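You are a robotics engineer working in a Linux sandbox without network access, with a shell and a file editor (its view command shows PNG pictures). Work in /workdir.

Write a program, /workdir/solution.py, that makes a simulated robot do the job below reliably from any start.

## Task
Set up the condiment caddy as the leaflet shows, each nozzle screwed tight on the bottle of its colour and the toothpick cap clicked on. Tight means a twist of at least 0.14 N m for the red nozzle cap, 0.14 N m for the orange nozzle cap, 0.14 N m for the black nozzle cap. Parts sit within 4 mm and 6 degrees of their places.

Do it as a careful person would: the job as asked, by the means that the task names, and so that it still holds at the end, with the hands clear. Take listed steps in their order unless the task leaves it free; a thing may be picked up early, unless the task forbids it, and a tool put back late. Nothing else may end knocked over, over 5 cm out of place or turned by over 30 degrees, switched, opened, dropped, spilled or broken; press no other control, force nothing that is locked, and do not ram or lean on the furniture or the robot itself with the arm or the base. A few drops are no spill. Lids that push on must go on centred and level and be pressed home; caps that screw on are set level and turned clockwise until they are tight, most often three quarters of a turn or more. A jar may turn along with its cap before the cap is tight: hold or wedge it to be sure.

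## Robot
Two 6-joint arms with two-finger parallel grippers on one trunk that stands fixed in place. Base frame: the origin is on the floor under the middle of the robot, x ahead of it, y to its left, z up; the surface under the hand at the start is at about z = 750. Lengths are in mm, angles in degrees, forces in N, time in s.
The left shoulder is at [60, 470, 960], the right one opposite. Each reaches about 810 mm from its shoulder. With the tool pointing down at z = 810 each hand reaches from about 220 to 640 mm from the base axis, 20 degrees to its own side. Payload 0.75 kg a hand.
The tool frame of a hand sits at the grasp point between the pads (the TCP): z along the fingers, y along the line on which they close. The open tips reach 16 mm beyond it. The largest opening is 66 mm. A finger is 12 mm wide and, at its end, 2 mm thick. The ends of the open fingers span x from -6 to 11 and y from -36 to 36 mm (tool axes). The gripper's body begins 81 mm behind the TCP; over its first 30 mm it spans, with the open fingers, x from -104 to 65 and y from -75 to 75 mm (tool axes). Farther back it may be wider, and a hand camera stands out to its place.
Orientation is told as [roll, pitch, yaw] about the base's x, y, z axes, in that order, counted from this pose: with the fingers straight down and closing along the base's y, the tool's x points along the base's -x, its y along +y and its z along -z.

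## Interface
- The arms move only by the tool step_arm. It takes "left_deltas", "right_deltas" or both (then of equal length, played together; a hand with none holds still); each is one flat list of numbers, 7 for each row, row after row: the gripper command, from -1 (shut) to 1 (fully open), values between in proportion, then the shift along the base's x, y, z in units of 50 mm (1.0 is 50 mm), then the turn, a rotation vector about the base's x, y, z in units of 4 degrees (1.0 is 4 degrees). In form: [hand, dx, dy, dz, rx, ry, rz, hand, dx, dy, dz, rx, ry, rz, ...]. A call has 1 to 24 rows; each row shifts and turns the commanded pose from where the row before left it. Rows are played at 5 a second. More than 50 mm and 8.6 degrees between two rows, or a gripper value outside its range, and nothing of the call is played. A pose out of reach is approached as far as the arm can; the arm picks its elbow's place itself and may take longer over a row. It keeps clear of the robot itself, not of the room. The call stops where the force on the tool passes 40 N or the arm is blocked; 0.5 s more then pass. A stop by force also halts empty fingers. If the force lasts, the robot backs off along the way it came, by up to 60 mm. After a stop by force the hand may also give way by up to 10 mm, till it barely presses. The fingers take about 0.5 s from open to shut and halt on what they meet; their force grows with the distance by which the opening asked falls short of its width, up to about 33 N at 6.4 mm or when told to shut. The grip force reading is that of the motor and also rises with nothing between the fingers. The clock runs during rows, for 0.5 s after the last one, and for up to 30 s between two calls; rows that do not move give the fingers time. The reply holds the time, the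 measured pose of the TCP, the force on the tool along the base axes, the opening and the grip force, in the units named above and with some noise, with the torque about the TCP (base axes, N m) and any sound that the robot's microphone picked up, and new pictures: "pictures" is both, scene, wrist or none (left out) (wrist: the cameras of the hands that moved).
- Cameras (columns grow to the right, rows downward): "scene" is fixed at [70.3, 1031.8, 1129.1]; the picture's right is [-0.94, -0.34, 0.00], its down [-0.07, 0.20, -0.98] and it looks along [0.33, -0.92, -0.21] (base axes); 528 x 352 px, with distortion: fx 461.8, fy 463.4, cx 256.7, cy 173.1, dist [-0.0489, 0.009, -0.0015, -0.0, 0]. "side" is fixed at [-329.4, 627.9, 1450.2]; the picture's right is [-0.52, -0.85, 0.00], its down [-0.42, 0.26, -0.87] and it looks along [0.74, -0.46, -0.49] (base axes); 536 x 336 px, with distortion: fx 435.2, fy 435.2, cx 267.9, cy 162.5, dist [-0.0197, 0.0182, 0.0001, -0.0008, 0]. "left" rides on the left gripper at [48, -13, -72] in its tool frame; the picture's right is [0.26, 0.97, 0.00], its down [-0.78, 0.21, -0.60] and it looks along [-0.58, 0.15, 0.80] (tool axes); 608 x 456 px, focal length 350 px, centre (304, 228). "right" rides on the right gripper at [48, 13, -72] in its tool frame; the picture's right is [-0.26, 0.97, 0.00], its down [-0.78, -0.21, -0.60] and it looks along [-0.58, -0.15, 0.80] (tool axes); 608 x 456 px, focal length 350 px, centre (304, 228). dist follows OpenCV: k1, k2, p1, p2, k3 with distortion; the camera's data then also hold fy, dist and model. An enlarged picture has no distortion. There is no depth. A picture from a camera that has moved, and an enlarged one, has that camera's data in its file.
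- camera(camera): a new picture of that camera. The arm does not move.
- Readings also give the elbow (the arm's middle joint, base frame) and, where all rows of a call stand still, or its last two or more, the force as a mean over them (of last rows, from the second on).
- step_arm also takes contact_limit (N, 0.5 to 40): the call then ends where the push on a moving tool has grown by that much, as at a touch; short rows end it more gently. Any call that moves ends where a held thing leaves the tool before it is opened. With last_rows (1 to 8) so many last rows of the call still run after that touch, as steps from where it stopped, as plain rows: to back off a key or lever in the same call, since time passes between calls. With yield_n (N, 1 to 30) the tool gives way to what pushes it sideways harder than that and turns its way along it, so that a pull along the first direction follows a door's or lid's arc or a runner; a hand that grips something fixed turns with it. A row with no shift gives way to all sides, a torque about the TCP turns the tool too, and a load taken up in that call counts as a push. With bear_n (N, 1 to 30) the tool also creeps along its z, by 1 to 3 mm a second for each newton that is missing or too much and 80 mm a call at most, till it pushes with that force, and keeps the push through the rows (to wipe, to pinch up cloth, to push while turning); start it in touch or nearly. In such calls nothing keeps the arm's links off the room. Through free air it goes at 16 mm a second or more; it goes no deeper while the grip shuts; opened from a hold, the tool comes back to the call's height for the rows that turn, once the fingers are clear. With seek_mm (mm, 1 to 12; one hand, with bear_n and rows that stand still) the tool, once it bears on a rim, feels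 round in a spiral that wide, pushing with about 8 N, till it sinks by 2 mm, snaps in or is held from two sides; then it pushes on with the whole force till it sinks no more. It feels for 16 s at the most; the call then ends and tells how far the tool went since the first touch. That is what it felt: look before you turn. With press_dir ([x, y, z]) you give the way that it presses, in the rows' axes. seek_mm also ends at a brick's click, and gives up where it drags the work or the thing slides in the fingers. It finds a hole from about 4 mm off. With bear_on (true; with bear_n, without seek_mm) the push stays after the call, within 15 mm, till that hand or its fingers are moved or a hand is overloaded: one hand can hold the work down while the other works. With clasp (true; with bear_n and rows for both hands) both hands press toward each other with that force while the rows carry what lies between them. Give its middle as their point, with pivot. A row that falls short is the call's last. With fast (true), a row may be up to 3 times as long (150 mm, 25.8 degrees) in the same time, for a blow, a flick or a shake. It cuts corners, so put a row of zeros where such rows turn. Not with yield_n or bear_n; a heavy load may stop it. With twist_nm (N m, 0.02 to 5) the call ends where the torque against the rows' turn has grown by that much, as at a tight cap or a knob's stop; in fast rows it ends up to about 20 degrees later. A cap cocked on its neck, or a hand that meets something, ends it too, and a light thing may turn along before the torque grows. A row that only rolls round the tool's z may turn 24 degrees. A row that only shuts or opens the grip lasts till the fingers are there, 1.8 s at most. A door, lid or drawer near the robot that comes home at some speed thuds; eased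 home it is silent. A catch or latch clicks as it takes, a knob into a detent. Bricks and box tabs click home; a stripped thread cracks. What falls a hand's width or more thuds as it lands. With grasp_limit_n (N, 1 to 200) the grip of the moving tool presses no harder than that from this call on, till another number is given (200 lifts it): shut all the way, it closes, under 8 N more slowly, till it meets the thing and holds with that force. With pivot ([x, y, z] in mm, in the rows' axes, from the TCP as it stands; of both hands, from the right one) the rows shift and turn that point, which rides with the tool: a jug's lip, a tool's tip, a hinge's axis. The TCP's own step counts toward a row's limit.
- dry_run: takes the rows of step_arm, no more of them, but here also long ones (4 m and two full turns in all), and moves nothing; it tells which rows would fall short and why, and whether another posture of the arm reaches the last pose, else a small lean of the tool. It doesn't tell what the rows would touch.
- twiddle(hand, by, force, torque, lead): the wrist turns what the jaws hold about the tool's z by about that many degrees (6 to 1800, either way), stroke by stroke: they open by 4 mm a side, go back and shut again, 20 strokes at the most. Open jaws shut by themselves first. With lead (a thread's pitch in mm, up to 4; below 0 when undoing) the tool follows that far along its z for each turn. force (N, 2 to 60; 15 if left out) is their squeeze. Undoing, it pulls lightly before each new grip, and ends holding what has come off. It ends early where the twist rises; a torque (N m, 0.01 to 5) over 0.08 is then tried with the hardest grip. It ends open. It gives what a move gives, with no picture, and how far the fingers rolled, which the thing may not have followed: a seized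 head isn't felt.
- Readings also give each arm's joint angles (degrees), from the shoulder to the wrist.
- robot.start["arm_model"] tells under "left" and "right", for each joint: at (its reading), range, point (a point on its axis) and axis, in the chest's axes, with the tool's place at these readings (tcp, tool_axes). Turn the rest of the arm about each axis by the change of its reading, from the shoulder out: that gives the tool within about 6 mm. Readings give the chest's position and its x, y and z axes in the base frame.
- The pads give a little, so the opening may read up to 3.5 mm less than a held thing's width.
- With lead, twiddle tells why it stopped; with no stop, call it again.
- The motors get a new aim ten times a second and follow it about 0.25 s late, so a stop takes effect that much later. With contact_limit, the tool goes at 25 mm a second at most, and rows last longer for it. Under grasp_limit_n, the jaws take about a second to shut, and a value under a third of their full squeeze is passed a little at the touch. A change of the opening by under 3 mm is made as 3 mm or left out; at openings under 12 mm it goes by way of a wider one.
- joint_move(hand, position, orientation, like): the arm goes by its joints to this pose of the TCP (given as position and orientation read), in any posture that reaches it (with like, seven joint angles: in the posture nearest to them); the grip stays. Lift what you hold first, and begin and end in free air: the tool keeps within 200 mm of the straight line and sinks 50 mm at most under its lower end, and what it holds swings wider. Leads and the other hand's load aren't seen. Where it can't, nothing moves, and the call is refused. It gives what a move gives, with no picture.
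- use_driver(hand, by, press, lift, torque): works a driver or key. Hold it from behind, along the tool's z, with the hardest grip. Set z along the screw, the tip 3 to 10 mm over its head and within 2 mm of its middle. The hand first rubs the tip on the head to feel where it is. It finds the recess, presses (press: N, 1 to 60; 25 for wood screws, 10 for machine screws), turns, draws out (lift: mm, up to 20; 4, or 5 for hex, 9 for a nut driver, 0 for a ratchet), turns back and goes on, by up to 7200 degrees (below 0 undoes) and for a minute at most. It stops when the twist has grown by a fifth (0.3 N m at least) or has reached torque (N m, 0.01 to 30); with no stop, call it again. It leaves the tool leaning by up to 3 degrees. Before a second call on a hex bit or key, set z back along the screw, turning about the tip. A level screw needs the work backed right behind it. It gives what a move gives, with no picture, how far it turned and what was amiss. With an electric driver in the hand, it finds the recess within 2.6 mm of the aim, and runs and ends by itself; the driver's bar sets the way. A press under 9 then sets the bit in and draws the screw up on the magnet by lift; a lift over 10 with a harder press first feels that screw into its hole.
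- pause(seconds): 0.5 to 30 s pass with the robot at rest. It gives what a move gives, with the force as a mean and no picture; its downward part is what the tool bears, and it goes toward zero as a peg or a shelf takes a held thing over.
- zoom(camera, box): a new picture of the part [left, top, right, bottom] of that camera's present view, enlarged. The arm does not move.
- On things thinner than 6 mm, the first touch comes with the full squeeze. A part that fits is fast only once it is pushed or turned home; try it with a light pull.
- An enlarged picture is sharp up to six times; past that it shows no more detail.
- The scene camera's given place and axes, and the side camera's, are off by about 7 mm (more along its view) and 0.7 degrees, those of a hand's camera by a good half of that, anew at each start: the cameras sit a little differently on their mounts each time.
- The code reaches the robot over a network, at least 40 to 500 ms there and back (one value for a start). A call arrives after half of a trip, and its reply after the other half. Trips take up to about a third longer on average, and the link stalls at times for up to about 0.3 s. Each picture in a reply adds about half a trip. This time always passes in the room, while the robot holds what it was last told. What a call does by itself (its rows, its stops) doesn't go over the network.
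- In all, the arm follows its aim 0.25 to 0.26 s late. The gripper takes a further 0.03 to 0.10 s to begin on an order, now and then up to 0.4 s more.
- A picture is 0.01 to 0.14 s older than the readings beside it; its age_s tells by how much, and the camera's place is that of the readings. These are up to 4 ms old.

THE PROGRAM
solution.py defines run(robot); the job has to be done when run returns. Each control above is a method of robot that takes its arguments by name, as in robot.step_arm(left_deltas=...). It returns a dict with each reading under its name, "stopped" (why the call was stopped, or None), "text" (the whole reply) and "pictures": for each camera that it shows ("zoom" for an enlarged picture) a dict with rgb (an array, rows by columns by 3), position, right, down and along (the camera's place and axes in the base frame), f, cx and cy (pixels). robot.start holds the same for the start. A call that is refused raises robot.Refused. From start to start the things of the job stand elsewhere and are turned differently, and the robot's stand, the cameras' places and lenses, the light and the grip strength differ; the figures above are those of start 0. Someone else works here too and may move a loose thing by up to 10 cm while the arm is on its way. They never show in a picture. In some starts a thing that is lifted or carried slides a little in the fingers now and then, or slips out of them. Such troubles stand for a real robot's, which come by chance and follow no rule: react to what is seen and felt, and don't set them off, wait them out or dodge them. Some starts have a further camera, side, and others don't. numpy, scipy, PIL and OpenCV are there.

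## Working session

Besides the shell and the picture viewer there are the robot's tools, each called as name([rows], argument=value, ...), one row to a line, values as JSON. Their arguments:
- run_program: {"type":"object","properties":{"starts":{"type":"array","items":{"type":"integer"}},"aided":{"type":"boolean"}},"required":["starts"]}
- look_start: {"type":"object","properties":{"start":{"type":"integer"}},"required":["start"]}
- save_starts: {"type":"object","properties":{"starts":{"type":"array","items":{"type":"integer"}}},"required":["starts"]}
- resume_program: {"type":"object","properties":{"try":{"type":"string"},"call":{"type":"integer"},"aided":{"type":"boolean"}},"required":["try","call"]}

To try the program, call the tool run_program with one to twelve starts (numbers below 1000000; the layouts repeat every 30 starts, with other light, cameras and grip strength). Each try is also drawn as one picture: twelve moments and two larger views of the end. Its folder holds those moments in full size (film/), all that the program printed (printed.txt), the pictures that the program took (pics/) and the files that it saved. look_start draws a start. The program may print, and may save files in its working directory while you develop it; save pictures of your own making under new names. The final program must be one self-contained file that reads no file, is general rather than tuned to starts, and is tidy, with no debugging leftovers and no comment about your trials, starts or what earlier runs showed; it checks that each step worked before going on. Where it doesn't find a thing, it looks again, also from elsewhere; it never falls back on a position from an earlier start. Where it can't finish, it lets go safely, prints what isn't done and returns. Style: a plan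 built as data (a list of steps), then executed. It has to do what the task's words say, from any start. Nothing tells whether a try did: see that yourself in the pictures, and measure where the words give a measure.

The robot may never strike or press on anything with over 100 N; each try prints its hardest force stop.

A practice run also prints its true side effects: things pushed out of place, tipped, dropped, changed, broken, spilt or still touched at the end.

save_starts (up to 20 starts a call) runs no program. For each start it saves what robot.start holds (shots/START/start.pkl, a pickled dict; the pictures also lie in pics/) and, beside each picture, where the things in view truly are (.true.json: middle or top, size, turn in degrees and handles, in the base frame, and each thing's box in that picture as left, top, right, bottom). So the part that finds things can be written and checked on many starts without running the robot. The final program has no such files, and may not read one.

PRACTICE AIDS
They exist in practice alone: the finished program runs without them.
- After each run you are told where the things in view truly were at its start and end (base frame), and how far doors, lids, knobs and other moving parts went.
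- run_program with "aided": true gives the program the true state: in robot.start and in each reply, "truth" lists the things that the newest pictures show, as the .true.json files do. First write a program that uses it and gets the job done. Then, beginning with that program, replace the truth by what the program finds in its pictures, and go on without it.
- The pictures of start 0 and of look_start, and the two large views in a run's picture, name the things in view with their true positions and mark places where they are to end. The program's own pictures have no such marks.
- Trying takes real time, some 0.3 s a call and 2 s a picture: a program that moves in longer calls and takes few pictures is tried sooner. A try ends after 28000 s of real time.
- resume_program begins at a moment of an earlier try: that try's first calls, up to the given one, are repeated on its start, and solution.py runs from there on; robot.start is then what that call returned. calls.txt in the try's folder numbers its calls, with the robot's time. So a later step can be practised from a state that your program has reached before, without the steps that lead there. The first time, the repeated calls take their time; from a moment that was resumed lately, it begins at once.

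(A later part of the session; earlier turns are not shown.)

```bash
cd /workdir; cat $(ls -d runs/* | tail -1)/printed.txt | cut -c1-700
```

```text
start t 0.0 [376.8, -397.7, 1076.8] [-0.1, 0.7, 0.1] F [-0.4, 0.9, -0.2] T [0.02, -0.02, -0.02] q [12.9, -6.0, 0.0, 93.7, 0.0, 93.1, 12.7] 65.9 None 
zero t 0.8 [376.9, -397.6, 1076.8] [-0.1, 0.7, 0.1] F [-0.8, 0.2, 0.0] T [-0.07, 0.04, -0.01] q [12.9, -6.0, 0.0, 93.7, 0.0, 93.1, 12.7] 65.9 None 0.57
zero t 1.7 [377.0, -397.6, 1076.9] [-0.1, 0.7, 0.1] F [-0.6, 0.0, -0.2] T [-0.06, -0.01, -0.03] q [12.9, -6.0, 0.0, 93.7, 0.0, 93.1, 12.7] 65.9 None 0.55
zero t 2.6 [377.0, -397.6, 1076.9] [-0.1, 0.7, 0.1] F [-0.3, 0.4, 0.4] T [-0.06, 0.04, 0.02] q [12.9, -6.0, 0.0, 93.7, 0.0, 93.1, 12.7] 65.9 None 0.56
time: 2.6
left_position: [391.5, 616.8, 1029.6]
left_orientation: [-0.7, 1.5, 0.2]
left_wrist_force: [-0.3, -0.7, -0.1]
left_mean force: [0.43, 0.0, 0.16]
left_wrist_torque: [0.04, 0.0, 0.02]
left_opening: 65.9
left_grasp_force: 0.1
left_joint angles: [-23.9, 1.9, 0.0, 93.5, 0.0, 86.2, -23.8]
left_elbow: [123.9, 498.0, 1257.9]
right_position: [377.0, -397.6, 1076.9]
right_orientation: [-0.1, 0.7, 0.1]
right_wrist_force: [-0.3, 0.4, 0.4]
right_mean force: [-0.58, -0.11, -0.39]
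right_wrist_torque: [-0.06, 0.04, 0.02]
right_opening: 65.9
right_grasp_force: 0.1
right_joint angles: [12.9, -6.0, 0.0, 93.7, 0.0, 93.1, 12.7]
right_elbow: [87.1, -464.0, 1265.1]
right joints allow a turn about the tool's z of: [160.0, -180.0]
chest position: [0.2, -0.0, 960.0]
chest axes: [[1.0, 0.0, 0.0], [0.0, 1.0, 0.0], [0.0, 0.0, 1.0]]
dict_keys(['stopped', 'text', 'time', 'left_position', 'left_orientation', 'left_wrist_force', 'left_mean force', 'left_wrist_torque', 'left_opening', 'left_grasp_force', 'left_joint angles', 'left_elbow', 'right_position', 'right_orientation', 'right_wrist_force', 'right_mean force', 'right_wrist_torque', 'right_opening', 'right_grasp_force', 'right_joint angles', 'right_elbow', "right joints allow a turn about the tool's z of", 'chest position', 'chest axes', 'truth', 'pictures'])
y+100 t 4.0 [375.5, -300.1, 1074.9] [-0.4, 0.6, 0.2] F [-8.7, -5.2, -6.4] T [0.01, -0.23, 0.0] q [28.3, 0.3, 0.0, 86.8, 0.0, 93.6, 28.0] 65.9 None 0.92
zero t 4.9 [376.4, -299.7, 1075.0] [-0.4, 0.6, 0.1] F [-6.9, -4.5, -6.2] T [0.01, -0.18, 0.03] q [28.3, 0.5, 0.0, 86.6, 0.0, 93.6, 28.2] 65.9 None 0.48
zero t 5.8 [376.4, -299.7, 1075.1] [-0.4, 0.6, 0.1] F [-7.4, -4.4, -4.9] T [0.02, -0.21, 0.02] q [28.3, 0.5, 0.0, 86.6, 0.0, 93.7, 28.2] 65.9 None 0.49
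z-100 t 7.2 [376.1, -297.5, 982.1] [-0.1, 0.1, 0.1] F [1.3, 1.1, 4.5] T [-0.15, 0.14, 0.01] q [28.6, 2.0, 0.0, 102.6, 0.0, 75.5, 28.5] 65.9 None 1.28
zero t 8.1 [375.4, -297.5, 980.7] [-0.1, 0.1, 0.1] F [1.7, -0.1, 4.3] T [-0.14, 0.13, -0.02] q [28.7, 2.1, 0.0, 102.8, 0.0, 75.3, 28.6] 65.9 None 0.50
zero t 8.9 [375.3, -297.5, 980.5] [-0.1, 0.1, 0.1] F [0.7, 0.0, 4.2] T [-0.16, 0.18, 0.03] q [28.7, 2.1, 0.0, 102.9, 0.0, 75.3, 28.6] 65.9 None 0.47
ax0 +1 t 9.8 [375.3, -297.1, 978.9] [-0.3, 0.4, 0.1] F [-4.1, -2.4, 0.7] T [-0.08, 0.02, 0.0] q [28.7, 2.3, 0.0, 102.9, 0.0, 75.3, 28.6] 65.9 None 0.55
ax0 +1 t 10.7 [375.3, -297.3, 977.6] [-0.3, 0.6, 0.1] F [-6.9, -3.1, -2.8] T [0.0, -0.1, -0.02] q [28.7, 2.5, 0.0, 102.9, 0.0, 75.3, 28.6] 65.9 None 0.50
ax0 +1 t 11.5 [376.1, -297.2, 977.3] [-0.4, 0.6, 0.1] F [-7.9, -3.9, -3.2] T [0.02, -0.17, 0.0] q [28.7, 2.7, 0.0, 102.7, 0.0, 75.3, 28.6] 65.9 None 0.45
ax0 +1 t 12.4 [377.0, -297.9, 976.9] [-0.4, 0.7, 0.1] F [-7.1, -3.5, -2.1] T [-0.05, -0.07, 0.01] q [28.5, 2.8, 0.0, 102.7, 0.0, 75.3, 28.4] 65.9 None 0.93
ax0 +1 t 13.2 [378.2, -298.4, 977.3] [-0.3, 0.6, 0.1] F [-8.9, -4.9, -3.5] T [0.04, -0.24, 0.01] q [28.3, 2.9, 0.0, 102.5, 0.0, 75.3, 28.2] 65.9 None 0.44
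ax0 +1 t 14.1 [378.5, -299.0, 977.2] [-0.3, 0.6, 0.1] F [-4.8, -3.2, -1.2] T [-0.12, 0.05, -0.01] q [28.2, 2.9, 0.0, 102.5, 0.0, 75.3, 28.1] 65.9 None 0.47
ax0 +1 t 15.0 [379.1, -298.8, 976.6] [-0.4, 0.6, 0.1] F [-8.4, -4.9, -2.8] T [0.03, -0.15, 0.02] q [28.2, 3.1, 0.0, 102.3, 0.0, 75.3, 28.1] 65.9 None 0.46
ax0 -1 t 15.8 [379.2, -298.7, 976.7] [-0.3, 0.6, 0.1] F [-7.1, -3.4, -1.9] T [-0.04, -0.04, -0.01] q [28.2, 3.1, 0.0, 102.3, 0.0, 75.3, 28.1] 65.9 None 0.46
ax0 -1 t 16.7 [379.3, -298.7, 976.8] [-0.3, 0.6, 0.1] F [-3.6, -1.9, 0.3] T [-0.03, 0.0, 0.05] q [28.2, 3.1, 0.0, 102.3, 0.0, 75.3, 28.1] 65.9 None 0.55
ax0 -1 t 17.6 [379.3, -298.7, 976.8] [-0.3, 0.6, 0.1] F [0.4, 0.3, 1.3] T [-0.08, 0.02, 0.0] q [28.2, 3.1, 0.0, 102.3, 0.0, 75.3, 28.1] 65.9 None 0.94
ax0 -1 t 18.4 [379.3, -298.7, 976.7] [-0.3, 0.6, 0.1] F [3.2, 1.2, 2.4] T [-0.09, 0.07, 0.0] q [28.2, 3.1, 0.0, 102.3, 0.0, 75.3, 28.1] 65.9 None 0.58
ax0 -1 t 19.3 [379.0, -298.8, 976.4] [-0.4, 0.7, 0.1] F [6.3, 3.5, 2.5] T [-0.1, 0.13, 0.04] q [28.2, 3.1, 0.0, 102.4, 0.0, 75.3, 28.1] 65.9 None 0.53
ax0 -1 t 20.1 [378.0, -299.4, 974.8] [-0.5, 0.9, 0.1] F [7.8, 3.9, 2.3] T [-0.1, 0.21, 0.04] q [28.2, 3.1, 0.0, 102.7, 0.0, 75.2, 28.1] 65.9 None 0.52
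ax0 -1 t 21.0 [377.5, -298.8, 974.8] [-0.5, 0.9, 0.1] F [7.9, 4.7, 1.5] T [-0.1, 0.15, 0.04] q [28.3, 3.1, 0.0, 102.7, 0.0, 75.2, 28.2] 65.9 None 0.45
ax1 +1 t 21.9 [377.0, -298.5, 974.5] [-0.5, 0.9, 0.1] F [5.4, 2.7, 0.8] T [-0.12, 0.11, 0.03] q [28.4, 3.1, 0.0, 102.8, 0.0, 75.2, 28.3] 65.9 None 0.49
ax1 +1 t 22.8 [376.3, -297.6, 974.8] [-0.5, 0.9, 0.0] F [4.1, 2.3, 0.3] T [-0.05, -0.06, 0.04] q [28.6, 3.1, 0.0, 102.8, 0.0, 75.2, 28.5] 65.9 None 0.98
ax1 +1 t 23.7 [375.6, -296.4, 974.6] [-0.5, 0.9, 0.1] F [0.8, 0.4, -1.9] T [0.03, -0.1, 0.03] q [28.8, 3.1, 0.0, 102.8, 0.0, 75.2, 28.7] 65.9 None 0.45
ax1 +1 t 24.6 [375.2, -295.3, 974.7] [-0.5, 0.9, 0.1] F [-1.8, -1.1, -1.2] T [-0.05, 0.04, 0.01] q [29.0, 3.0, 0.0, 102.8, 0.0, 75.2, 28.9] 65.9 None 0.45
ax1 +1 t 25.5 [374.7, -294.3, 974.6] [-0.5, 0.9, 0.1] F [-1.7, -1.6, -1.1] T [-0.07, 0.01, 0.03] q [29.2, 3.0, 0.0, 102.8, 0.0, 75.2, 29.0] 65.9 None 0.47
ax1 +1 t 26.4 [374.8, -294.3, 974.8] [-0.5, 0.9, 0.1] F [-6.6, -3.5, -3.1] T [0.01, -0.07, 0.03] q [29.2, 3.0, 0.0, 102.8, 0.0, 75.2, 29.0] 65.9 None 0.45
ax1 +1 t 27.2 [374.9, -294.2, 974.9] [-0.5, 0.8, 0.1] F [-5.3, -3.8, -2.4] T [0.01, -0.06, 0.01] q [29.2, 3.0, 0.0, 102.7, 0.0, 75.2, 29.0] 65.9 None 0.44
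ax1 -1 t 28.1 [375.0, -294.1, 975.0] [-0.5, 0.8, 0.1] F [-1.3, -0.7, -1.0] T [-0.12, 0.13, 0.02] q [29.2, 3.1, 0.0, 102.7, 0.0, 75.2, 29.1] 65.9 None 0.91
ax1 -1 t 28.9 [375.1, -294.1, 975.0] [-0.5, 0.8, 0.1] F [1.3, 1.5, -0.4] T [-0.03, -0.03, -0.02] q [29.2, 3.1, 0.0, 102.7, 0.0, 75.2, 29.1] 65.9 None 0.44
ax1 -1 t 29.8 [375.0, -294.1, 975.0] [-0.4, 0.8, 0.1] F [1.3, 1.3, -0.2] T [-0.03, -0.08, 0.01] q [29.2, 3.0, 0.0, 102.7, 0.0, 75.2, 29.1] 65.9 None 0.45
ax1 -1 t 30.6 [375.1, -294.6, 975.3] [-0.4, 0.8, 0.0] F [2.4, 1.5, -0.5] T [-0.02, -0.07, -0.02] q [29.1, 3.0, 0.0, 102.7, 0.0, 75.2, 29.0] 65.9 None 0.51
ax1 -1 t 31.5 [376.0, -296.0, 975.3] [-0.4, 0.8, 0.0] F [4.9, 3.6, 0.0] T [-0.03, 0.0, 0.0] q [28.8, 3.0, 0.0, 102.7, 0.0, 75.2, 28.8] 65.9 None 0.46
ax1 -1 t 32.3 [376.0, -296.1, 975.2] [-0.4, 0.8, 0.0] F [5.5, 2.8, 1.5] T [-0.02, 0.0, -0.01] q [28.8, 3.0, 0.0, 102.7, 0.0, 75.2, 28.8] 65.9 None 0.45
ax1 -1 t 33.2 [376.6, -297.3, 975.3] [-0.4, 0.8, 0.0] F [5.2, 3.5, 1.5] T [-0.05, 0.04, 0.03] q [28.6, 3.0, 0.0, 102.8, 0.0, 75.2, 28.5] 65.9 None 0.95
ax2 +1 t 34.3 [376.6, -297.6, 975.3] [-0.4, 0.8, 0.1] F [4.6, 2.6, -1.0] T [0.08, -0.2, 0.0] q [28.6, 3.0, 0.0, 102.8, 0.0, 75.2, 28.4] 65.9 None 0.52
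ax2 +1 t 35.1 [376.5, -298.3, 975.3] [-0.5, 1.0, 0.1] F [3.0, 2.6, -2.3] T [0.1, -0.22, -0.03] q [28.5, 3.0, 0.0, 102.8, 0.0, 75.4, 28.4] 65.9 None 0.44
ax2 +1 t 36.0 [375.8, -298.5, 975.4] [-0.6, 1.1, 0.1] F [0.9, 0.2, -4.0] T [0.04, -0.22, -0.02] q [28.5, 3.0, 0.0, 102.8, 0.0, 75.6, 28.4] 65.9 None 0.44
ax2 +1 t 36.9 [375.0, -298.8, 975.6] [-0.7, 1.3, 0.1] F [-2.0, -0.7, -4.8] T [0.13, -0.2, 0.02] q [28.5, 3.0, 0.0, 102.7, 0.0, 75.8, 28.4] 65.9 None 0.52
ax2 +1 t 37.7 [374.6, -299.0, 975.9] [-0.7, 1.4, 0.1] F [-0.2, -1.0, -5.6] T [0.07, -0.25, 0.0] q [28.5, 3.0, 0.0, 102.7, 0.0, 76.0, 28.4] 65.9 None 0.44
ax2 +1 t 38.6 [374.7, -299.0, 976.1] [-0.7, 1.4, 0.1] F [-0.9, -0.2, -5.4] T [0.08, -0.19, 0.0] q [28.5, 2.9, 0.0, 102.7, 0.0, 76.0, 28.4] 65.9 None 1.13
ax2 +1 t 39.5 [375.1, -298.8, 977.2] [-0.7, 1.3, 0.1] F [-3.0, -0.8, -5.1] T [0.1, -0.26, 0.01] q [28.5, 2.9, 0.0, 102.5, 0.0, 76.1, 28.4] 65.9 None 0.52
ax2 -1 t 40.3 [375.2, -298.8, 977.4] [-0.7, 1.3, 0.1] F [1.8, 0.9, -2.2] T [-0.05, 0.06, 0.02] q [28.5, 2.9, 0.0, 102.5, 0.0, 76.1, 28.4] 65.9 None 0.44
ax2 -1 t 41.2 [375.4, -298.7, 977.5] [-0.6, 1.2, 0.1] F [5.8, 2.8, 0.6] T [-0.12, 0.22, 0.01] q [28.5, 2.9, 0.0, 102.5, 0.0, 76.1, 28.4] 65.9 None 0.50
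ax2 -1 t 42.1 [375.9, -298.3, 977.5] [-0.6, 1.1, 0.1] F [6.5, 2.4, 0.2] T [-0.11, 0.18, 0.04] q [28.5, 2.9, 0.0, 102.5, 0.0, 75.9, 28.4] 65.9 None 0.50
ax2 -1 t 42.9 [376.3, -298.1, 977.5] [-0.5, 0.9, 0.1] F [4.8, 2.4, 1.9] T [-0.11, 0.19, 0.05] q [28.5, 2.9, 0.0, 102.5, 0.0, 75.7, 28.4] 65.9 None 0.47
ax2 -1 t 43.8 [376.9, -297.8, 977.4] [-0.4, 0.8, 0.1] F [7.2, 3.6, 1.8] T [-0.11, 0.2, -0.01] q [28.5, 2.9, 0.0, 102.5, 0.0, 75.6, 28.4] 65.9 None 1.06
ax2 -1 t 44.6 [377.2, -297.7, 977.1] [-0.4, 0.7, 0.1] F [5.3, 3.7, 2.4] T [-0.13, 0.2, -0.04] q [28.5, 2.9, 0.0, 102.6, 0.0, 75.4, 28.4] 65.9 None 0.47
ax2 -1 t 45.5 [377.2, -297.7, 977.0] [-0.3, 0.7, 0.1] F [4.8, 2.6, 2.8] T [-0.17, 0.18, 0.0] q [28.5, 2.8, 0.0, 102.6, 0.0, 75.3, 28.4] 65.9 None 0.45
rot0 +1 t 46.4 [376.4, -297.3, 976.2] [-0.2, 0.8, 0.0] F [7.2, 3.8, 2.3] T [-0.2, 0.13, -0.01] q [28.5, 2.8, 0.0, 102.8, 0.2, 75.2, 28.4] 65.9 None 0.58
rot0 +1 t 47.3 [376.8, -297.6, 975.2] [0.1, 0.8, 0.2] F [7.5, 3.5, 2.3] T [-0.2, 0.15, 0.01] q [28.3, 2.8, 0.0, 103.0, 0.5, 74.9, 27.9] 65.9 None 0.69
rot0 +1 t 48.2 [376.8, -297.1, 973.9] [0.9, 1.0, 0.3] F [4.9, 2.2, 0.9] T [-0.07, -0.06, 0.01] q [27.9, 2.8, 0.0, 103.3, 1.4, 74.4, 27.2] 65.9 None 0.64
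rot0 +1 t 49.0 [376.7, -296.4, 973.1] [1.1, 0.9, 0.4] F [9.0, 5.1, 2.2] T [-0.16, 0.17, 0.01] q [27.9, 2.8, 0.0, 103.4, 1.5, 74.1, 27.1] 65.9 None 1.16
rot0 -1 t 49.9 [375.7, -297.2, 973.1] [1.0, 1.2, 0.1] F [1.2, 1.3, -2.6] T [0.21, -0.19, -0.03] q [27.9, 2.8, 0.0, 103.5, 1.5, 74.4, 27.4] 65.9 None 0.88
rot0 -1 t 50.8 [376.2, -298.2, 973.1] [0.5, 1.0, 0.0] F [4.7, 1.1, -0.6] T [0.02, 0.14, 0.0] q [28.0, 2.8, 0.0, 103.5, 1.0, 74.4, 27.7] 65.9 None 0.90
rot0 -1 t 51.6 [375.2, -298.3, 973.4] [0.3, 1.1, 0.1] F [-1.5, -1.0, -2.8] T [0.17, -0.2, 0.02] q [28.1, 2.8, 0.0, 103.5, 0.8, 74.7, 27.8] 65.9 None 0.89
rot0 -1 t 52.5 [374.5, -299.5, 973.7] [-0.3, 1.2, 0.1] F [-5.1, -3.4, -3.7] T [0.17, -0.17, 0.02] q [28.3, 2.8, 0.0, 103.4, 0.3, 75.1, 28.1] 65.9 None 0.83
rot1 +1 t 53.4 [374.8, -299.4, 975.5] [-0.4, 1.3, 0.1] F [-6.1, -4.2, -3.2] T [0.19, -0.11, -0.02] q [28.3, 2.8, 0.0, 103.0, 0.3, 75.6, 28.1] 65.9 None 0.86
rot1 +1 t 54.2 [373.7, -298.9, 976.0] [-0.3, 1.7, 0.2] F [-8.3, -4.1, -3.3] T [0.04, -0.28, 0.02] q [28.3, 2.8, 0.0, 102.9, 0.6, 76.0, 28.0] 65.9 None 1.39
rot1 +1 t 55.1 [374.1, -298.8, 976.6] [-0.5, 2.0, 0.2] F [-8.2, -5.2, -2.8] T [0.12, -0.14, 0.04] q [28.3, 3.1, 0.0, 102.4, 0.6, 76.5, 28.0] 65.9 None 0.86
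rot1 +1 t 55.9 [372.9, -298.0, 976.3] [-0.3, 2.4, 0.2] F [-7.8, -4.3, -2.8] T [0.07, -0.25, 0.04] q [28.3, 3.2, 0.0, 102.4, 0.9, 76.8, 27.8] 65.9 None 0.87
rot1 -1 t 56.8 [373.1, -297.9, 976.4] [-0.3, 2.4, 0.2] F [-5.4, -3.3, -1.8] T [0.11, 0.04, 0.01] q [28.3, 3.2, 0.0, 102.3, 0.9, 76.8, 27.8] 65.9 None 0.81
rot1 -1 t 57.6 [374.2, -297.6, 976.2] [-0.3, 2.2, 0.2] F [-0.6, 0.1, -1.0] T [0.0, 0.25, -0.01] q [28.3, 3.2, 0.0, 102.3, 0.8, 76.6, 27.8] 65.9 None 0.88
rot1 -1 t 58.5 [375.2, -298.0, 976.3] [-0.6, 1.7, 0.2] F [1.4, 0.4, 0.4] T [-0.03, 0.27, 0.0] q [28.5, 3.2, 0.0, 102.3, 0.3, 76.3, 28.2] 65.9 None 0.88
rot1 -1 t 59.4 [376.9, -297.5, 976.3] [-0.5, 1.1, 0.2] F [6.2, 2.9, 2.0] T [-0.04, 0.24, 0.01] q [28.5, 3.2, 0.0, 102.3, 0.1, 75.7, 28.2] 65.9 None 1.25
rot2 +1 t 60.2 [377.3, -297.8, 975.2] [-0.5, 0.9, 0.4] F [7.3, 3.5, 1.3] T [0.0, 0.27, -0.07] q [28.5, 3.2, 0.0, 102.5, 0.0, 75.4, 28.0] 65.9 None 0.69
rot2 +1 t 61.1 [377.2, -297.9, 975.2] [-0.5, 0.9, 0.5] F [5.8, 2.5, 0.7] T [0.02, 0.18, -0.04] q [28.5, 3.2, 0.0, 102.6, 0.0, 75.4, 27.9] 65.9 None 0.69
rot2 +1 t 61.9 [377.1, -298.1, 975.2] [-0.5, 0.9, 1.2] F [1.9, 0.8, -0.9] T [0.23, -0.15, -0.06] q [28.5, 3.1, 0.0, 102.6, 0.0, 75.4, 27.2] 65.9 None 0.51
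rot2 +1 t 62.8 [377.1, -298.3, 975.2] [-0.6, 1.0, 2.0] F [2.3, 1.3, -0.4] T [0.2, -0.17, -0.05] q [28.5, 3.1, 0.0, 102.6, -0.1, 75.5, 26.5] 65.9 None 0.48
rot2 -1 t 63.9 [377.3, -297.8, 974.9] [-0.4, 0.9, 1.6] F [3.7, 1.4, 0.8] T [0.06, -0.04, -0.01] q [28.5, 3.1, 0.0, 102.7, 0.0, 75.2, 26.8] 65.9 None 0.56
rot2 -1 t 64.7 [376.9, -297.9, 974.9] [-0.5, 0.9, 1.2] F [2.5, 1.5, -1.3] T [0.17, -0.17, -0.02] q [28.5, 3.1, 0.0, 102.7, 0.0, 75.3, 27.3] 65.9 None 1.12
rot2 -1 t 65.6 [376.8, -298.1, 974.9] [-0.6, 0.9, 0.8] F [1.9, 0.7, -1.1] T [0.2, -0.13, -0.04] q [28.5, 3.1, 0.0, 102.7, -0.1, 75.4, 27.7] 65.9 None 0.61
rot2 -1 t 66.5 [376.8, -297.8, 974.9] [-0.4, 1.0, 0.4] F [6.9, 3.7, 2.0] T [-0.02, 0.16, -0.02] q [28.5, 3.1, 0.0, 102.7, 0.1, 75.3, 28.0] 65.9 None 0.68
x+100 t 68.0 [473.0, -297.2, 974.5] [-0.3, 0.6, 0.1] F [-10.2, -3.7, -2.7] T [0.14, -0.15, -0.03] q [22.7, 19.1, 0.0, 80.5, 0.0, 81.1, 22.5] 65.9 None 0.97
x+100 t 69.5 [573.3, -298.7, 975.1] [-0.3, 0.8, 0.1] F [-18.1, -5.8, -5.6] T [0.11, -0.18, -0.03] q [18.5, 42.3, 0.0, 41.3, 0.0, 97.3, 18.3] 65.9 None 0.87
x+100 t 70.5 [596.2, -298.3, 976.7] [-0.2, 0.7, 0.1] F [-8.9, -2.9, -1.0] T [0.05, -0.13, 0.01] q [17.7, 55.6, 0.0, 15.7, 0.0, 109.4, 17.6] 65.9 None 0.99
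x-200 t 72.9 [400.1, -298.8, 971.8] [-0.7, 1.3, 0.3] F [10.1, 4.4, 0.7] T [-0.1, 0.13, 0.0] q [26.7, 7.1, 0.0, 98.1, 0.0, 76.3, 26.4] 65.9 None 1.23
right hand would fall short: row 1 (row 1: the arm is stretched; short by 199.0 mm and 0.0 degrees; no clear posture reaches the last pose from here) dict_keys(['stopped', 'text', 'right hand would fall short', 'truth', 'pictures']) 0.21719074249267578
taken dict_keys(['stopped', 'text', 'taken', 'truth', 'pictures']) 0.8482253551483154
3.04 times; it has an f, cx and cy of its own dict_keys(['stopped', 'text', '3.04 times; it has an f, cx and cy of its own', 'truth', 'pictures']) 0.7170851230621338
0.6506738662719727
time: 84.4
left_position: [391.5, 616.6, 1029.6]
left_orientation: [-0.8, 1.5, 0.2]
left_wrist_force: [0.7, -0.5, 0.5]
left_mean force: [-0.03, -0.06, -0.01]
left_wrist_torque: [0.03, 0.02, -0.01]
left_opening: 65.9
left_grasp_force: 0.1
left_joint angles: [-23.9, 1.9, 0.0, 93.5, 0.1, 86.2, -23.8]
left_elbow: [123.9, 498.0, 1257.9]
right_position: [398.2, -299.5, 972.0]
right_orientation: [-0.7, 1.2, 0.3]
right_wrist_force: [6.4, 2.8, -0.4]
right_mean force: [8.27, 4.02, 0.19]
right_wrist_torque: [-0.04, 0.12, 0.0]
right_opening: 65.9
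right_grasp_force: 0.1
right_joint angles: [26.8, 6.8, 0.0, 98.5, 0.0, 76.1, 26.4]
right_elbow: [144.2, -426.9, 1251.1]
chest position: [0.2, -0.0, 960.0]
chest axes: [[1.0, 0.0, 0.0], [0.0, 1.0, 0.0], [0.0, 0.0, 1.0]] 4.332698822021484
pic t 85.3 [398.2, -299.5, 972.1] [-0.6, 1.2, 0.3] F [6.2, 3.2, 0.0] T [-0.04, 0.08, 0.01] q [26.8, 6.7, 0.0, 98.6, 0.0, 76.1, 26.4] 65.9 None 1.67
time: 85.3
left_position: [391.5, 616.6, 1029.6]
left_orientation: [-0.8, 1.5, 0.2]
left_wrist_force: [0.2, -0.2, -0.9]
left_mean force: [0.01, -0.1, 0.02]
left_wrist_torque: [-0.03, 0.0, -0.01]
left_opening: 65.9
left_grasp_force: 0.0
left_joint angles: [-23.9, 1.9, 0.0, 93.5, 0.1, 86.2, -23.8]
left_elbow: [123.9, 498.0, 1257.9]
right_position: [398.2, -299.5, 972.1]
right_orientation: [-0.6, 1.2, 0.3]
right_wrist_force: [6.2, 3.2, 0.0]
right_mean force: [6.72, 3.31, -0.71]
right_wrist_torque: [-0.04, 0.08, 0.01]
right_opening: 65.9
right_grasp_force: 0.1
right_joint angles: [26.8, 6.7, 0.0, 98.6, 0.0, 76.1, 26.4]
right_elbow: [144.2, -426.9, 1251.1]
right joints allow a turn about the tool's z of: [140.0, -200.0]
chest position: [0.2, -0.0, 960.0]
chest axes: [[1.0, 0.0, 0.0], [0.0, 1.0, 0.0], [0.0, 0.0, 1.0]] dict_keys(['stopped', 'text', 'time', 'left_position', 'left_orientation', 'left_wrist_force', 'left_mean force', 'left_wrist_torque', 'left_opening', 'left_grasp_force', 'left_joint angles', 'left_elbow', 'right_position', 'right_orientation', 'right_wrist_force', 'right_mean force', 'right_wrist_torque', 'right_opening', 'right_grasp_force', 'right_joint angles', 'right_elbow', "right joints allow a turn about the tool's z of", 'chest position', 'chest axes', 'truth', 'pictures']) ['right']
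[{'name': 'condiment caddy', 'centre': [494.0, -158.0, 767.0], 'size': [270.0, 160.0, 34.0], 'yaw': -91.0, 'tilt': 0, 'foot_top_z': [750.0, 784.0]}, {'name': 'handle board', 'centre': [678.0, 144.0, 813.0], 'size': [198.0, 12.0, 110.0], 'yaw': -74.0, 'tilt': 0, 'foot_top_z': [758.0, 868.0]}, {'name': 'table number', 'centre': [629.0, 131.0, 793.0], 'size': [56.0, 4.0, 70.0], 'yaw': -74.0, 'tilt': 0, 'foot_top_z': [758.0, 828.0]}, {'name': 'chilli sauce bottle', 'centre': [446.0, 116.0, 810.0], 'size': [46.0, 46.0, 120.0], 'yaw': 122.0, 'tilt': 0, 'foot_top_z': [750.0, 870.0]}, {'name': 'tomato sauce bottle', 'centre': [521.0, 311.0, 810.0], 'size': [46.0, 46.0, 120.0], 'yaw': 25.0, 'tilt': 0
```

```bash
cd /workdir
cat > dev/kin.py <<'E'
import numpy as np, cv2
from scipy.spatial.transform import Rotation as Rot
def rv(v): return cv2.Rodrigues(np.asarray(v,float))[0]
def logr(R): return Rot.from_matrix(R).as_rotvec()
def rx(a): c,s=np.cos(a),np.sin(a); return np.array([[1,0,0],[0,c,-s],[0,s,c]])
def ry(a): c,s=np.cos(a),np.sin(a); return np.array([[c,0,s],[0,1,0],[-s,0,c]])
def rz(a): c,s=np.cos(a),np.sin(a); return np.array([[c,-s,0],[s,c,0],[0,0,1]])
def pose(R=None,p=(0,0,0)):
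    T=np.eye(4)
    if R is not None: T[:3,:3]=R
    T[:3,3]=p; return T
def inv(T): return pose(T[:3,:3].T,-T[:3,:3].T@T[:3,3])
DOWN=np.diag([-1.,1,-1])
D=np.pi/180
def read_pose(r,h):
    a=np.array(r[h+'_orientation'])*D
    return pose(rz(a[2])@ry(a[1])@rx(a[0])@DOWN,r[h+'_position'])
SH={'left':np.array([60,470,960.]),'right':np.array([60,-470,960.])}
def read_q(r,h):
    q=np.array(r[h+'_joint angles'])[[0,1,3,4,5,6]]*D
    return q*np.array([-1,1,1,-1,1,-1]) if h=='left' else q
W2T=np.array([[0,0,1.],[0,1,0],[-1,0,0]])
def fk(h,q,full=False):
    p0=SH[h];R1=rz(q[0]);R2=R1@ry(q[1]);p2=p0+R2@[59.55,0,300]
    R3=R2@ry(q[2]-np.pi/2);p3=p2+R3@[300,0,0];R4=R3@rx(q[3]);R5=R4@ry(q[4]);R6=R5@rx(q[5])
    T=pose(R6@W2T,p3+R6@[199.8,0,0])
    if full: return T,np.array([p0,p0,p2,p3,p3,p3]),np.array([R1[:,2],R2[:,1],R3[:,1],R4[:,0],R5[:,1],R6[:,0]])
    return T
def ik(h,T):
    w=T[:3,3]-199.8*T[:3,2]-SH[h];r=np.hypot(w[0],w[1]);d=np.hypot(r,w[2]);a=np.hypot(59.55,300);b=300.
    if d>a+b-1.5: return None
    q1=np.arctan2(w[1],w[0]);el=np.arctan2(w[2],r)
    up=el+np.arccos((a*a+d*d-b*b)/(2*a*d));fo=el-np.arccos((b*b+d*d-a*a)/(2*b*d))
    q2=np.pi/2-up-np.arctan2(59.55,300);q3=-fo-q2+np.pi/2
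    M=(rz(q1)@ry(-fo)).T@T[:3,:3]@W2T.T
    q5=np.arccos(np.clip(M[0,0],-1,1));q4=np.arctan2(M[1,0],-M[2,0]);q6=np.arctan2(M[0,1],M[0,2])
    return np.array([q1,q2,q3,q4,q5,q6])
def tool(h,p,tilt=0,yaw=None,spin=0):
    if yaw is None: yaw=np.arctan2(p[1]-SH[h][1],p[0]-SH[h][0])/D
    return pose(rz(yaw*D)@ry(-tilt*D)@DOWN@rz(spin*D),p)
class Rig:
    def __init__(s,robot):
        s.robot=robot;s.r=robot.start;s.cmd={h:read_pose(s.r,h) for h in SH};s.grip={h:1. for h in SH};s.log=[]
    def rows(s,h,path,step=35,turn=7):
        rows=[];c=s.cmd[h]
        for T in path:
            dp=T[:3,3]-c[:3,3];w=logr(T[:3,:3]@c[:3,:3].T)
            n=max(1,int(np.ceil(max(np.linalg.norm(dp)/step,np.linalg.norm(w)/D/turn))))
            rows+=[[s.grip[h],*(dp/50/n),*(w/D/4/n)]]*n;c=T
        return rows
    def move(s,h,*path,step=35,turn=7,hold=0,**k):
        rows=s.rows(h,path,step,turn)+[[s.grip[h],0,0,0,0,0,0]]*hold
        for i in range(0,len(rows),24):
            s.r=s.robot.step_arm(**{h+'_deltas':[float(v) for row in rows[i:i+24] for v in row]},**k)
            if s.r['stopped']:
                print('stopped',s.r['stopped']);s.cmd[h]=read_pose(s.r,h);return s.r
        s.cmd[h]=path[-1];return s.r
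    def pic(s,cam,tag='',box=None):
        r=s.robot.camera(camera=cam) if box is None else s.robot.zoom(camera=cam,box=[int(b) for b in box])
        p=list(r['pictures'].values())[0]
        e=dict(cam=cam,tag=tag,pic=p,r={k:v for k,v in s.r.items() if k not in('pictures','text','truth')},truth=r.get('truth'),zoom=box,cmd={h:s.cmd[h].copy() for h in SH})
        s.log.append(e);return e
def project(p,X):
    d=np.asarray(X,float)-p['position'];z=d@p['along']
    return np.stack([p['cx']+p['f']*(d@p['right'])/z,p['cy']+p['f']*(d@p['down'])/z],-1)
E
cat > dev/t1.py <<'E'
import sys,pickle;sys.path.insert(0,'/workdir/dev')
from kin import *
for s in range(4):
    r=pickle.load(open(f'/workdir/shots/{s}/start.pkl','rb'))
    for h in SH:
        T=read_pose(r,h);q=read_q(r,h);F=fk(h,q);p=r['pictures'][h]
        C=inv(T)@pose(np.array([p['right'],p['down'],p['along']]).T,p['position'])
        print(h,np.round((inv(T)@F)[:3,3],2),np.round(logr((inv(T)@F)[:3,:3])/D,2),np.round((ik(h,T)-q)/D,2),np.round(C[:3,3],2),np.round(C[:3,2],4),np.round(C[:3,0],4))
E
python3 dev/t1.py
cat > solution.py <<'E'
import sys,pickle;sys.path.insert(0,'/workdir/dev')
from kin import *
def run(robot):
    g=Rig(robot);rng=np.random.default_rng(1)
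    tr={o['name']:o for o in robot.start['truth']}
    c=np.array(tr['condiment caddy']['centre'])
    park={'left':tool('left',[250,450,1050]),'right':tool('right',[250,-450,1050])}
    for h in SH: g.move(h,park[h])
    for h in SH:
        n=0
        while n<22:
            tilt=rng.uniform(-20,45);yaw=rng.uniform(-30,90)*(1 if h=='right' else -1);spin=rng.uniform(-60,60)
            R=tool(h,c,tilt,yaw,spin)[:3,:3]
            al=R@np.array([-.40,0.1 if h=='left' else -.1,.9]);al/=np.linalg.norm(al)
            p=c+rng.normal(0,25,3)-al*rng.uniform(170,330)
            T=pose(R,p);q=ik(h,T)
            if q is None or p[2]<940 or p[0]>560 or p[0]<220 or q[1]>65*D or q[4]<25*D or q[4]>120*D or abs(q[3])>80*D or abs(q[5])>150*D or q[2]<20*D: continue
            q0=ik(h,g.cmd[h]);path=[fk(h,q0+(q-q0)*t) for t in np.linspace(0,1,6)[1:]]
            if min(P[2,3] for P in path)<930: continue
            g.move(h,*path,hold=2);g.pic(h,'caddy');n+=1
        q0=ik(h,g.cmd[h]);q=ik(h,park[h]);g.move(h,*[fk(h,q0+(q-q0)*t) for t in np.linspace(0,1,6)[1:]])
        for gr in (1,.5,0,-.5,-1,1):
            g.grip[h]=gr;g.move(h,g.cmd[h],hold=4);g.pic(h,'finger')
    pickle.dump(g.log,open('log.pkl','wb'))
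E
```

```text
left [ 0.14  0.18 -0.3 ] [-0.05 -0.04  0.01] [-0.02  0.05 -0.   -0.04  0.01 -0.02] [ 48.64 -13.1  -72.4 ] [-0.5772  0.1515  0.8025] [0.2569 0.9665 0.0023]
right [ 0.16  0.22 -0.04] [ 0.08  0.08 -0.1 ] [-0.08 -0.04  0.05  0.06 -0.11  0.02] [ 47.97  12.86 -72.44] [-0.5759 -0.1558  0.8026] [-0.2568  0.9665  0.0033]
left [ 0.02  0.05 -0.02] [ 0.02  0.06 -0.03] [-0.03 -0.    0.01  0.06 -0.03 -0.  ] [ 48.72 -12.47 -72.37] [-0.5748  0.153   0.8039] [ 2.566e-01  9.665e-01 -4.000e-04]
right [ 0.16 -0.17 -0.01] [-0.    0.07 -0.1 ] [ 0.02  0.02 -0.02 -0.05 -0.04  0.12] [ 48.29  12.18 -72.34] [-0.5748 -0.1521  0.804 ] [-2.551e-01  9.670e-01  5.000e-04]
left [ 0.01 -0.12  0.21] [-0.   -0.01  0.1 ] [ 0.01 -0.02 -0.   -0.01  0.03 -0.08] [ 48.21 -13.16 -71.99] [-0.5779  0.1522  0.8018] [2.557e-01 9.667e-01 8.000e-04]
right [0.22 0.22 0.07] [ 0.01  0.12 -0.1 ] [-0.   -0.06  0.06 -0.09 -0.08  0.09] [ 48.06  13.41 -72.21] [-0.5766 -0.1527  0.8025] [-2.560e-01  9.668e-01  1.000e-04]
left [-0.04 -0.19 -0.45] [ 0.16 -0.02 -0.  ] [-0.02  0.08 -0.03  0.08  0.1  -0.03] [ 48.29 -12.46 -72.46] [-0.5765  0.153   0.8026] [ 2.562e-01  9.667e-01 -3.000e-04]
right [-0.08  0.18  0.07] [-0.04  0.04  0.01] [ 0.02 -0.04  0.04 -0.06 -0.    0.01] [ 48.82  12.55 -72.2 ] [-0.5758 -0.1521  0.8033] [-0.2567  0.9665 -0.001 ]
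```

run_program(starts=[5,27], aided=true)

```text
start 5: the program ran to its end; ended at 183 s after 116 calls; force stops 0; side effects: none; picture: runs/006_start5/film.png
truly, at the start (base frame, mm): condiment caddy middle [409.0, -42.0, 767.0], turned -90.0 degrees; handle board middle [606.0, 247.0, 813.0], turned -101.0 degrees; table number middle [557.0, 256.0, 793.0], turned -101.0 degrees; chilli sauce bottle middle [284.0, 409.0, 810.0], turned -161.0 degrees; tomato sauce bottle middle [282.0, 253.0, 810.0], turned -144.0 degrees; soy sauce bottle middle [414.0, 351.0, 810.0], turned -151.0 degrees; relish pot middle [326.0, -236.0, 776.0], turned -75.0 degrees; pot lid middle [461.0, -241.0, 763.0], turned 25.0 degrees; chopstick cup middle [566.0, -188.0, 795.0], turned -22.0 degrees; chopstick bundle middle [271.0, -16.0, 763.0], turned 172.0 degrees; toothpick jar middle [430.0, -370.0, 781.0], turned 12.0 degrees; tissue box middle [341.0, -383.0, 781.0], turned -40.0 degrees; red nozzle cap middle [367.0, 176.0, 762.0], turned -5.0 degrees; orange nozzle cap middle [244.0, 127.0, 762.0], turned -136.0 degrees; black nozzle cap middle [467.0, 162.0, 762.0], turned -167.0 degrees; toothpick jar cap middle [263.0, -336.0, 757.0], turned 98.0 degrees
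truly, at the end (base frame, mm): condiment caddy middle [409.0, -42.0, 767.0], turned -90.0 degrees; handle board middle [606.0, 247.0, 813.0], turned -101.0 degrees; table number middle [557.0, 256.0, 793.0], turned -101.0 degrees; chilli sauce bottle middle [284.0, 409.0, 810.0], turned -161.0 degrees; tomato sauce bottle middle [282.0, 253.0, 810.0], turned -144.0 degrees; soy sauce bottle middle [414.0, 351.0, 810.0], turned -151.0 degrees; relish pot middle [326.0, -236.0, 776.0], turned -75.0 degrees; pot lid middle [461.0, -241.0, 763.0], turned 25.0 degrees; chopstick cup middle [566.0, -188.0, 795.0], turned -22.0 degrees; chopstick bundle middle [271.0, -16.0, 763.0], turned 172.0 degrees; toothpick jar middle [430.0, -370.0, 781.0], turned 12.0 degrees; tissue box middle [341.0, -383.0, 781.0], turned -40.0 degrees; red nozzle cap middle [367.0, 176.0, 762.0], turned -5.0 degrees; orange nozzle cap middle [244.0, 127.0, 762.0], turned -136.0 degrees; black nozzle cap middle [467.0, 162.0, 762.0], turned -167.0 degrees; toothpick jar cap middle [263.0, -336.0, 757.0], turned 98.0 degrees

start 27: the program ran to its end; ended at 207 s after 116 calls; force stops 0; side effects: none; picture: runs/006_start27/film.png
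truly, at the start (base frame, mm): condiment caddy middle [429.0, -59.0, 767.0], turned 94.0 degrees; handle board middle [548.0, 289.0, 813.0], turned -63.0 degrees; table number middle [504.0, 266.0, 793.0], turned -63.0 degrees; chilli sauce bottle middle [366.0, 139.0, 810.0], turned -122.0 degrees; tomato sauce bottle middle [452.0, 132.0, 810.0], turned -22.0 degrees; soy sauce bottle middle [370.0, 252.0, 810.0], turned 176.0 degrees; relish pot middle [508.0, -296.0, 776.0], turned -84.0 degrees; pot lid middle [381.0, -266.0, 763.0], turned -12.0 degrees; chopstick cup middle [529.0, -395.0, 795.0], turned 126.0 degrees; chopstick bundle middle [266.0, -91.0, 763.0], turned -173.0 degrees; toothpick jar middle [372.0, -385.0, 781.0], turned 4.0 degrees; tissue box middle [294.0, -335.0, 781.0], turned -57.0 degrees; red nozzle cap middle [354.0, 337.0, 762.0], turned -94.0 degrees; orange nozzle cap middle [255.0, 283.0, 762.0], turned 28.0 degrees; black nozzle cap middle [568.0, 161.0, 762.0], turned -5.0 degrees; toothpick jar cap middle [241.0, 70.0, 757.0], turned 52.0 degrees
truly, at the end (base frame, mm): condiment caddy middle [429.0, -59.0, 767.0], turned 94.0 degrees; handle board middle [548.0, 289.0, 813.0], turned -63.0 degrees; table number middle [504.0, 266.0, 793.0], turned -63.0 degrees; chilli sauce bottle middle [366.0, 139.0, 810.0], turned -122.0 degrees; tomato sauce bottle middle [452.0, 132.0, 810.0], turned -22.0 degrees; soy sauce bottle middle [370.0, 252.0, 810.0], turned 176.0 degrees; relish pot middle [508.0, -296.0, 776.0], turned -84.0 degrees; pot lid middle [381.0, -266.0, 763.0], turned -12.0 degrees; chopstick cup middle [529.0, -395.0, 795.0], turned 126.0 degrees; chopstick bundle middle [266.0, -91.0, 763.0], turned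 -173.0 degrees; toothpick jar middle [372.0, -385.0, 781.0], turned 4.0 degrees; tissue box middle [294.0, -335.0, 781.0], turned -57.0 degrees; red nozzle cap middle [354.0, 337.0, 762.0], turned -94.0 degrees; orange nozzle cap middle [255.0, 283.0, 762.0], turned 28.0 degrees; black nozzle cap middle [568.0, 161.0, 762.0], turned -5.0 degrees; toothpick jar cap middle [241.0, 70.0, 757.0], turned 52.0 degrees
```

```bash
cd /workdir; ls runs; cat runs/*start5/printed.txt | head
```

```text
003_start1
004_start0
005_start0
006_start27
006_start5
```

```bash
cd /workdir; ls -la --time-style=full-iso runs/006_start5/log.pkl runs/006_start27/log.pkl runs/006_start*/solution.py; cat > dev/mont.py <<'E'
import cv2,numpy as np
def mont(ims,out='/workdir/dev/t.png',cols=3,scale=1,labels=None):
    h=max(i.shape[0] for i in ims);w=max(i.shape[1] for i in ims);L=[]
    for k,i in enumerate(ims):
        if i.ndim==2:i=np.dstack([i]*3)
        c=np.zeros((h,w,3),np.uint8);c[:i.shape[0],:i.shape[1]]=i[:,:,::-1]
        if scale!=1:c=cv2.resize(c,None,fx=scale,fy=scale,interpolation=cv2.INTER_AREA if scale<1 else cv2.INTER_CUBIC)
        cv2.putText(c,str(labels[k] if labels is not None else k),(4,18),0,.6,(0,255,255),2);L.append(c)
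    while len(L)%cols:L.append(np.zeros_like(L[0]))
    cv2.imwrite(out,np.vstack([np.hstack(L[i:i+cols]) for i in range(0,len(L),cols)]))
E
cd dev; python3 -c "
import pickle;from mont import *;from kin import *
L=pickle.load(open('../runs/006_start5/log.pkl','rb'))
I=[0,3,6,22,24,26,30,33,36]
mont([L[i]['pic']['rgb'] for i in I],labels=I)
for h in SH:
  C=[]
  for e in L:
    if e['cam']==h:
      p=e['pic'];c=inv(read_pose(e['r'],h))@pose(np.array([p['right'],p['down'],p['along']]).T,p['position']);C.append([*c[:3,3],*c[:3,2]])
  print(np.mean(C,0),np.std(C,0))
"
```

```text
-rw-r--r-- 1 agent agent 46812928 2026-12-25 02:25:10.252985979 +0000 runs/006_start27/log.pkl
-rw-r--r-- 1 agent agent     1350 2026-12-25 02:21:48.547393813 +0000 runs/006_start27/solution.py
-rw-r--r-- 1 agent agent 46812928 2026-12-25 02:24:51.720986811 +0000 runs/006_start5/log.pkl
-rw-r--r-- 1 agent agent     1350 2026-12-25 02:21:52.143721081 +0000 runs/006_start5/solution.py
[ 48.63154496 -12.50530985 -72.26013968  -0.57640491   0.15288137
   0.8027478 ] [0.23999901 0.27328059 0.19084207 0.00043137 0.00057001 0.00034274]
[ 48.86215059  12.72780212 -72.02145615  -0.57743885  -0.15265411
   0.80202943] [2.18287002e-01 4.83755583e-01 1.96523046e-01 5.20462125e-04
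 7.69237578e-04 4.73859262e-04]
```

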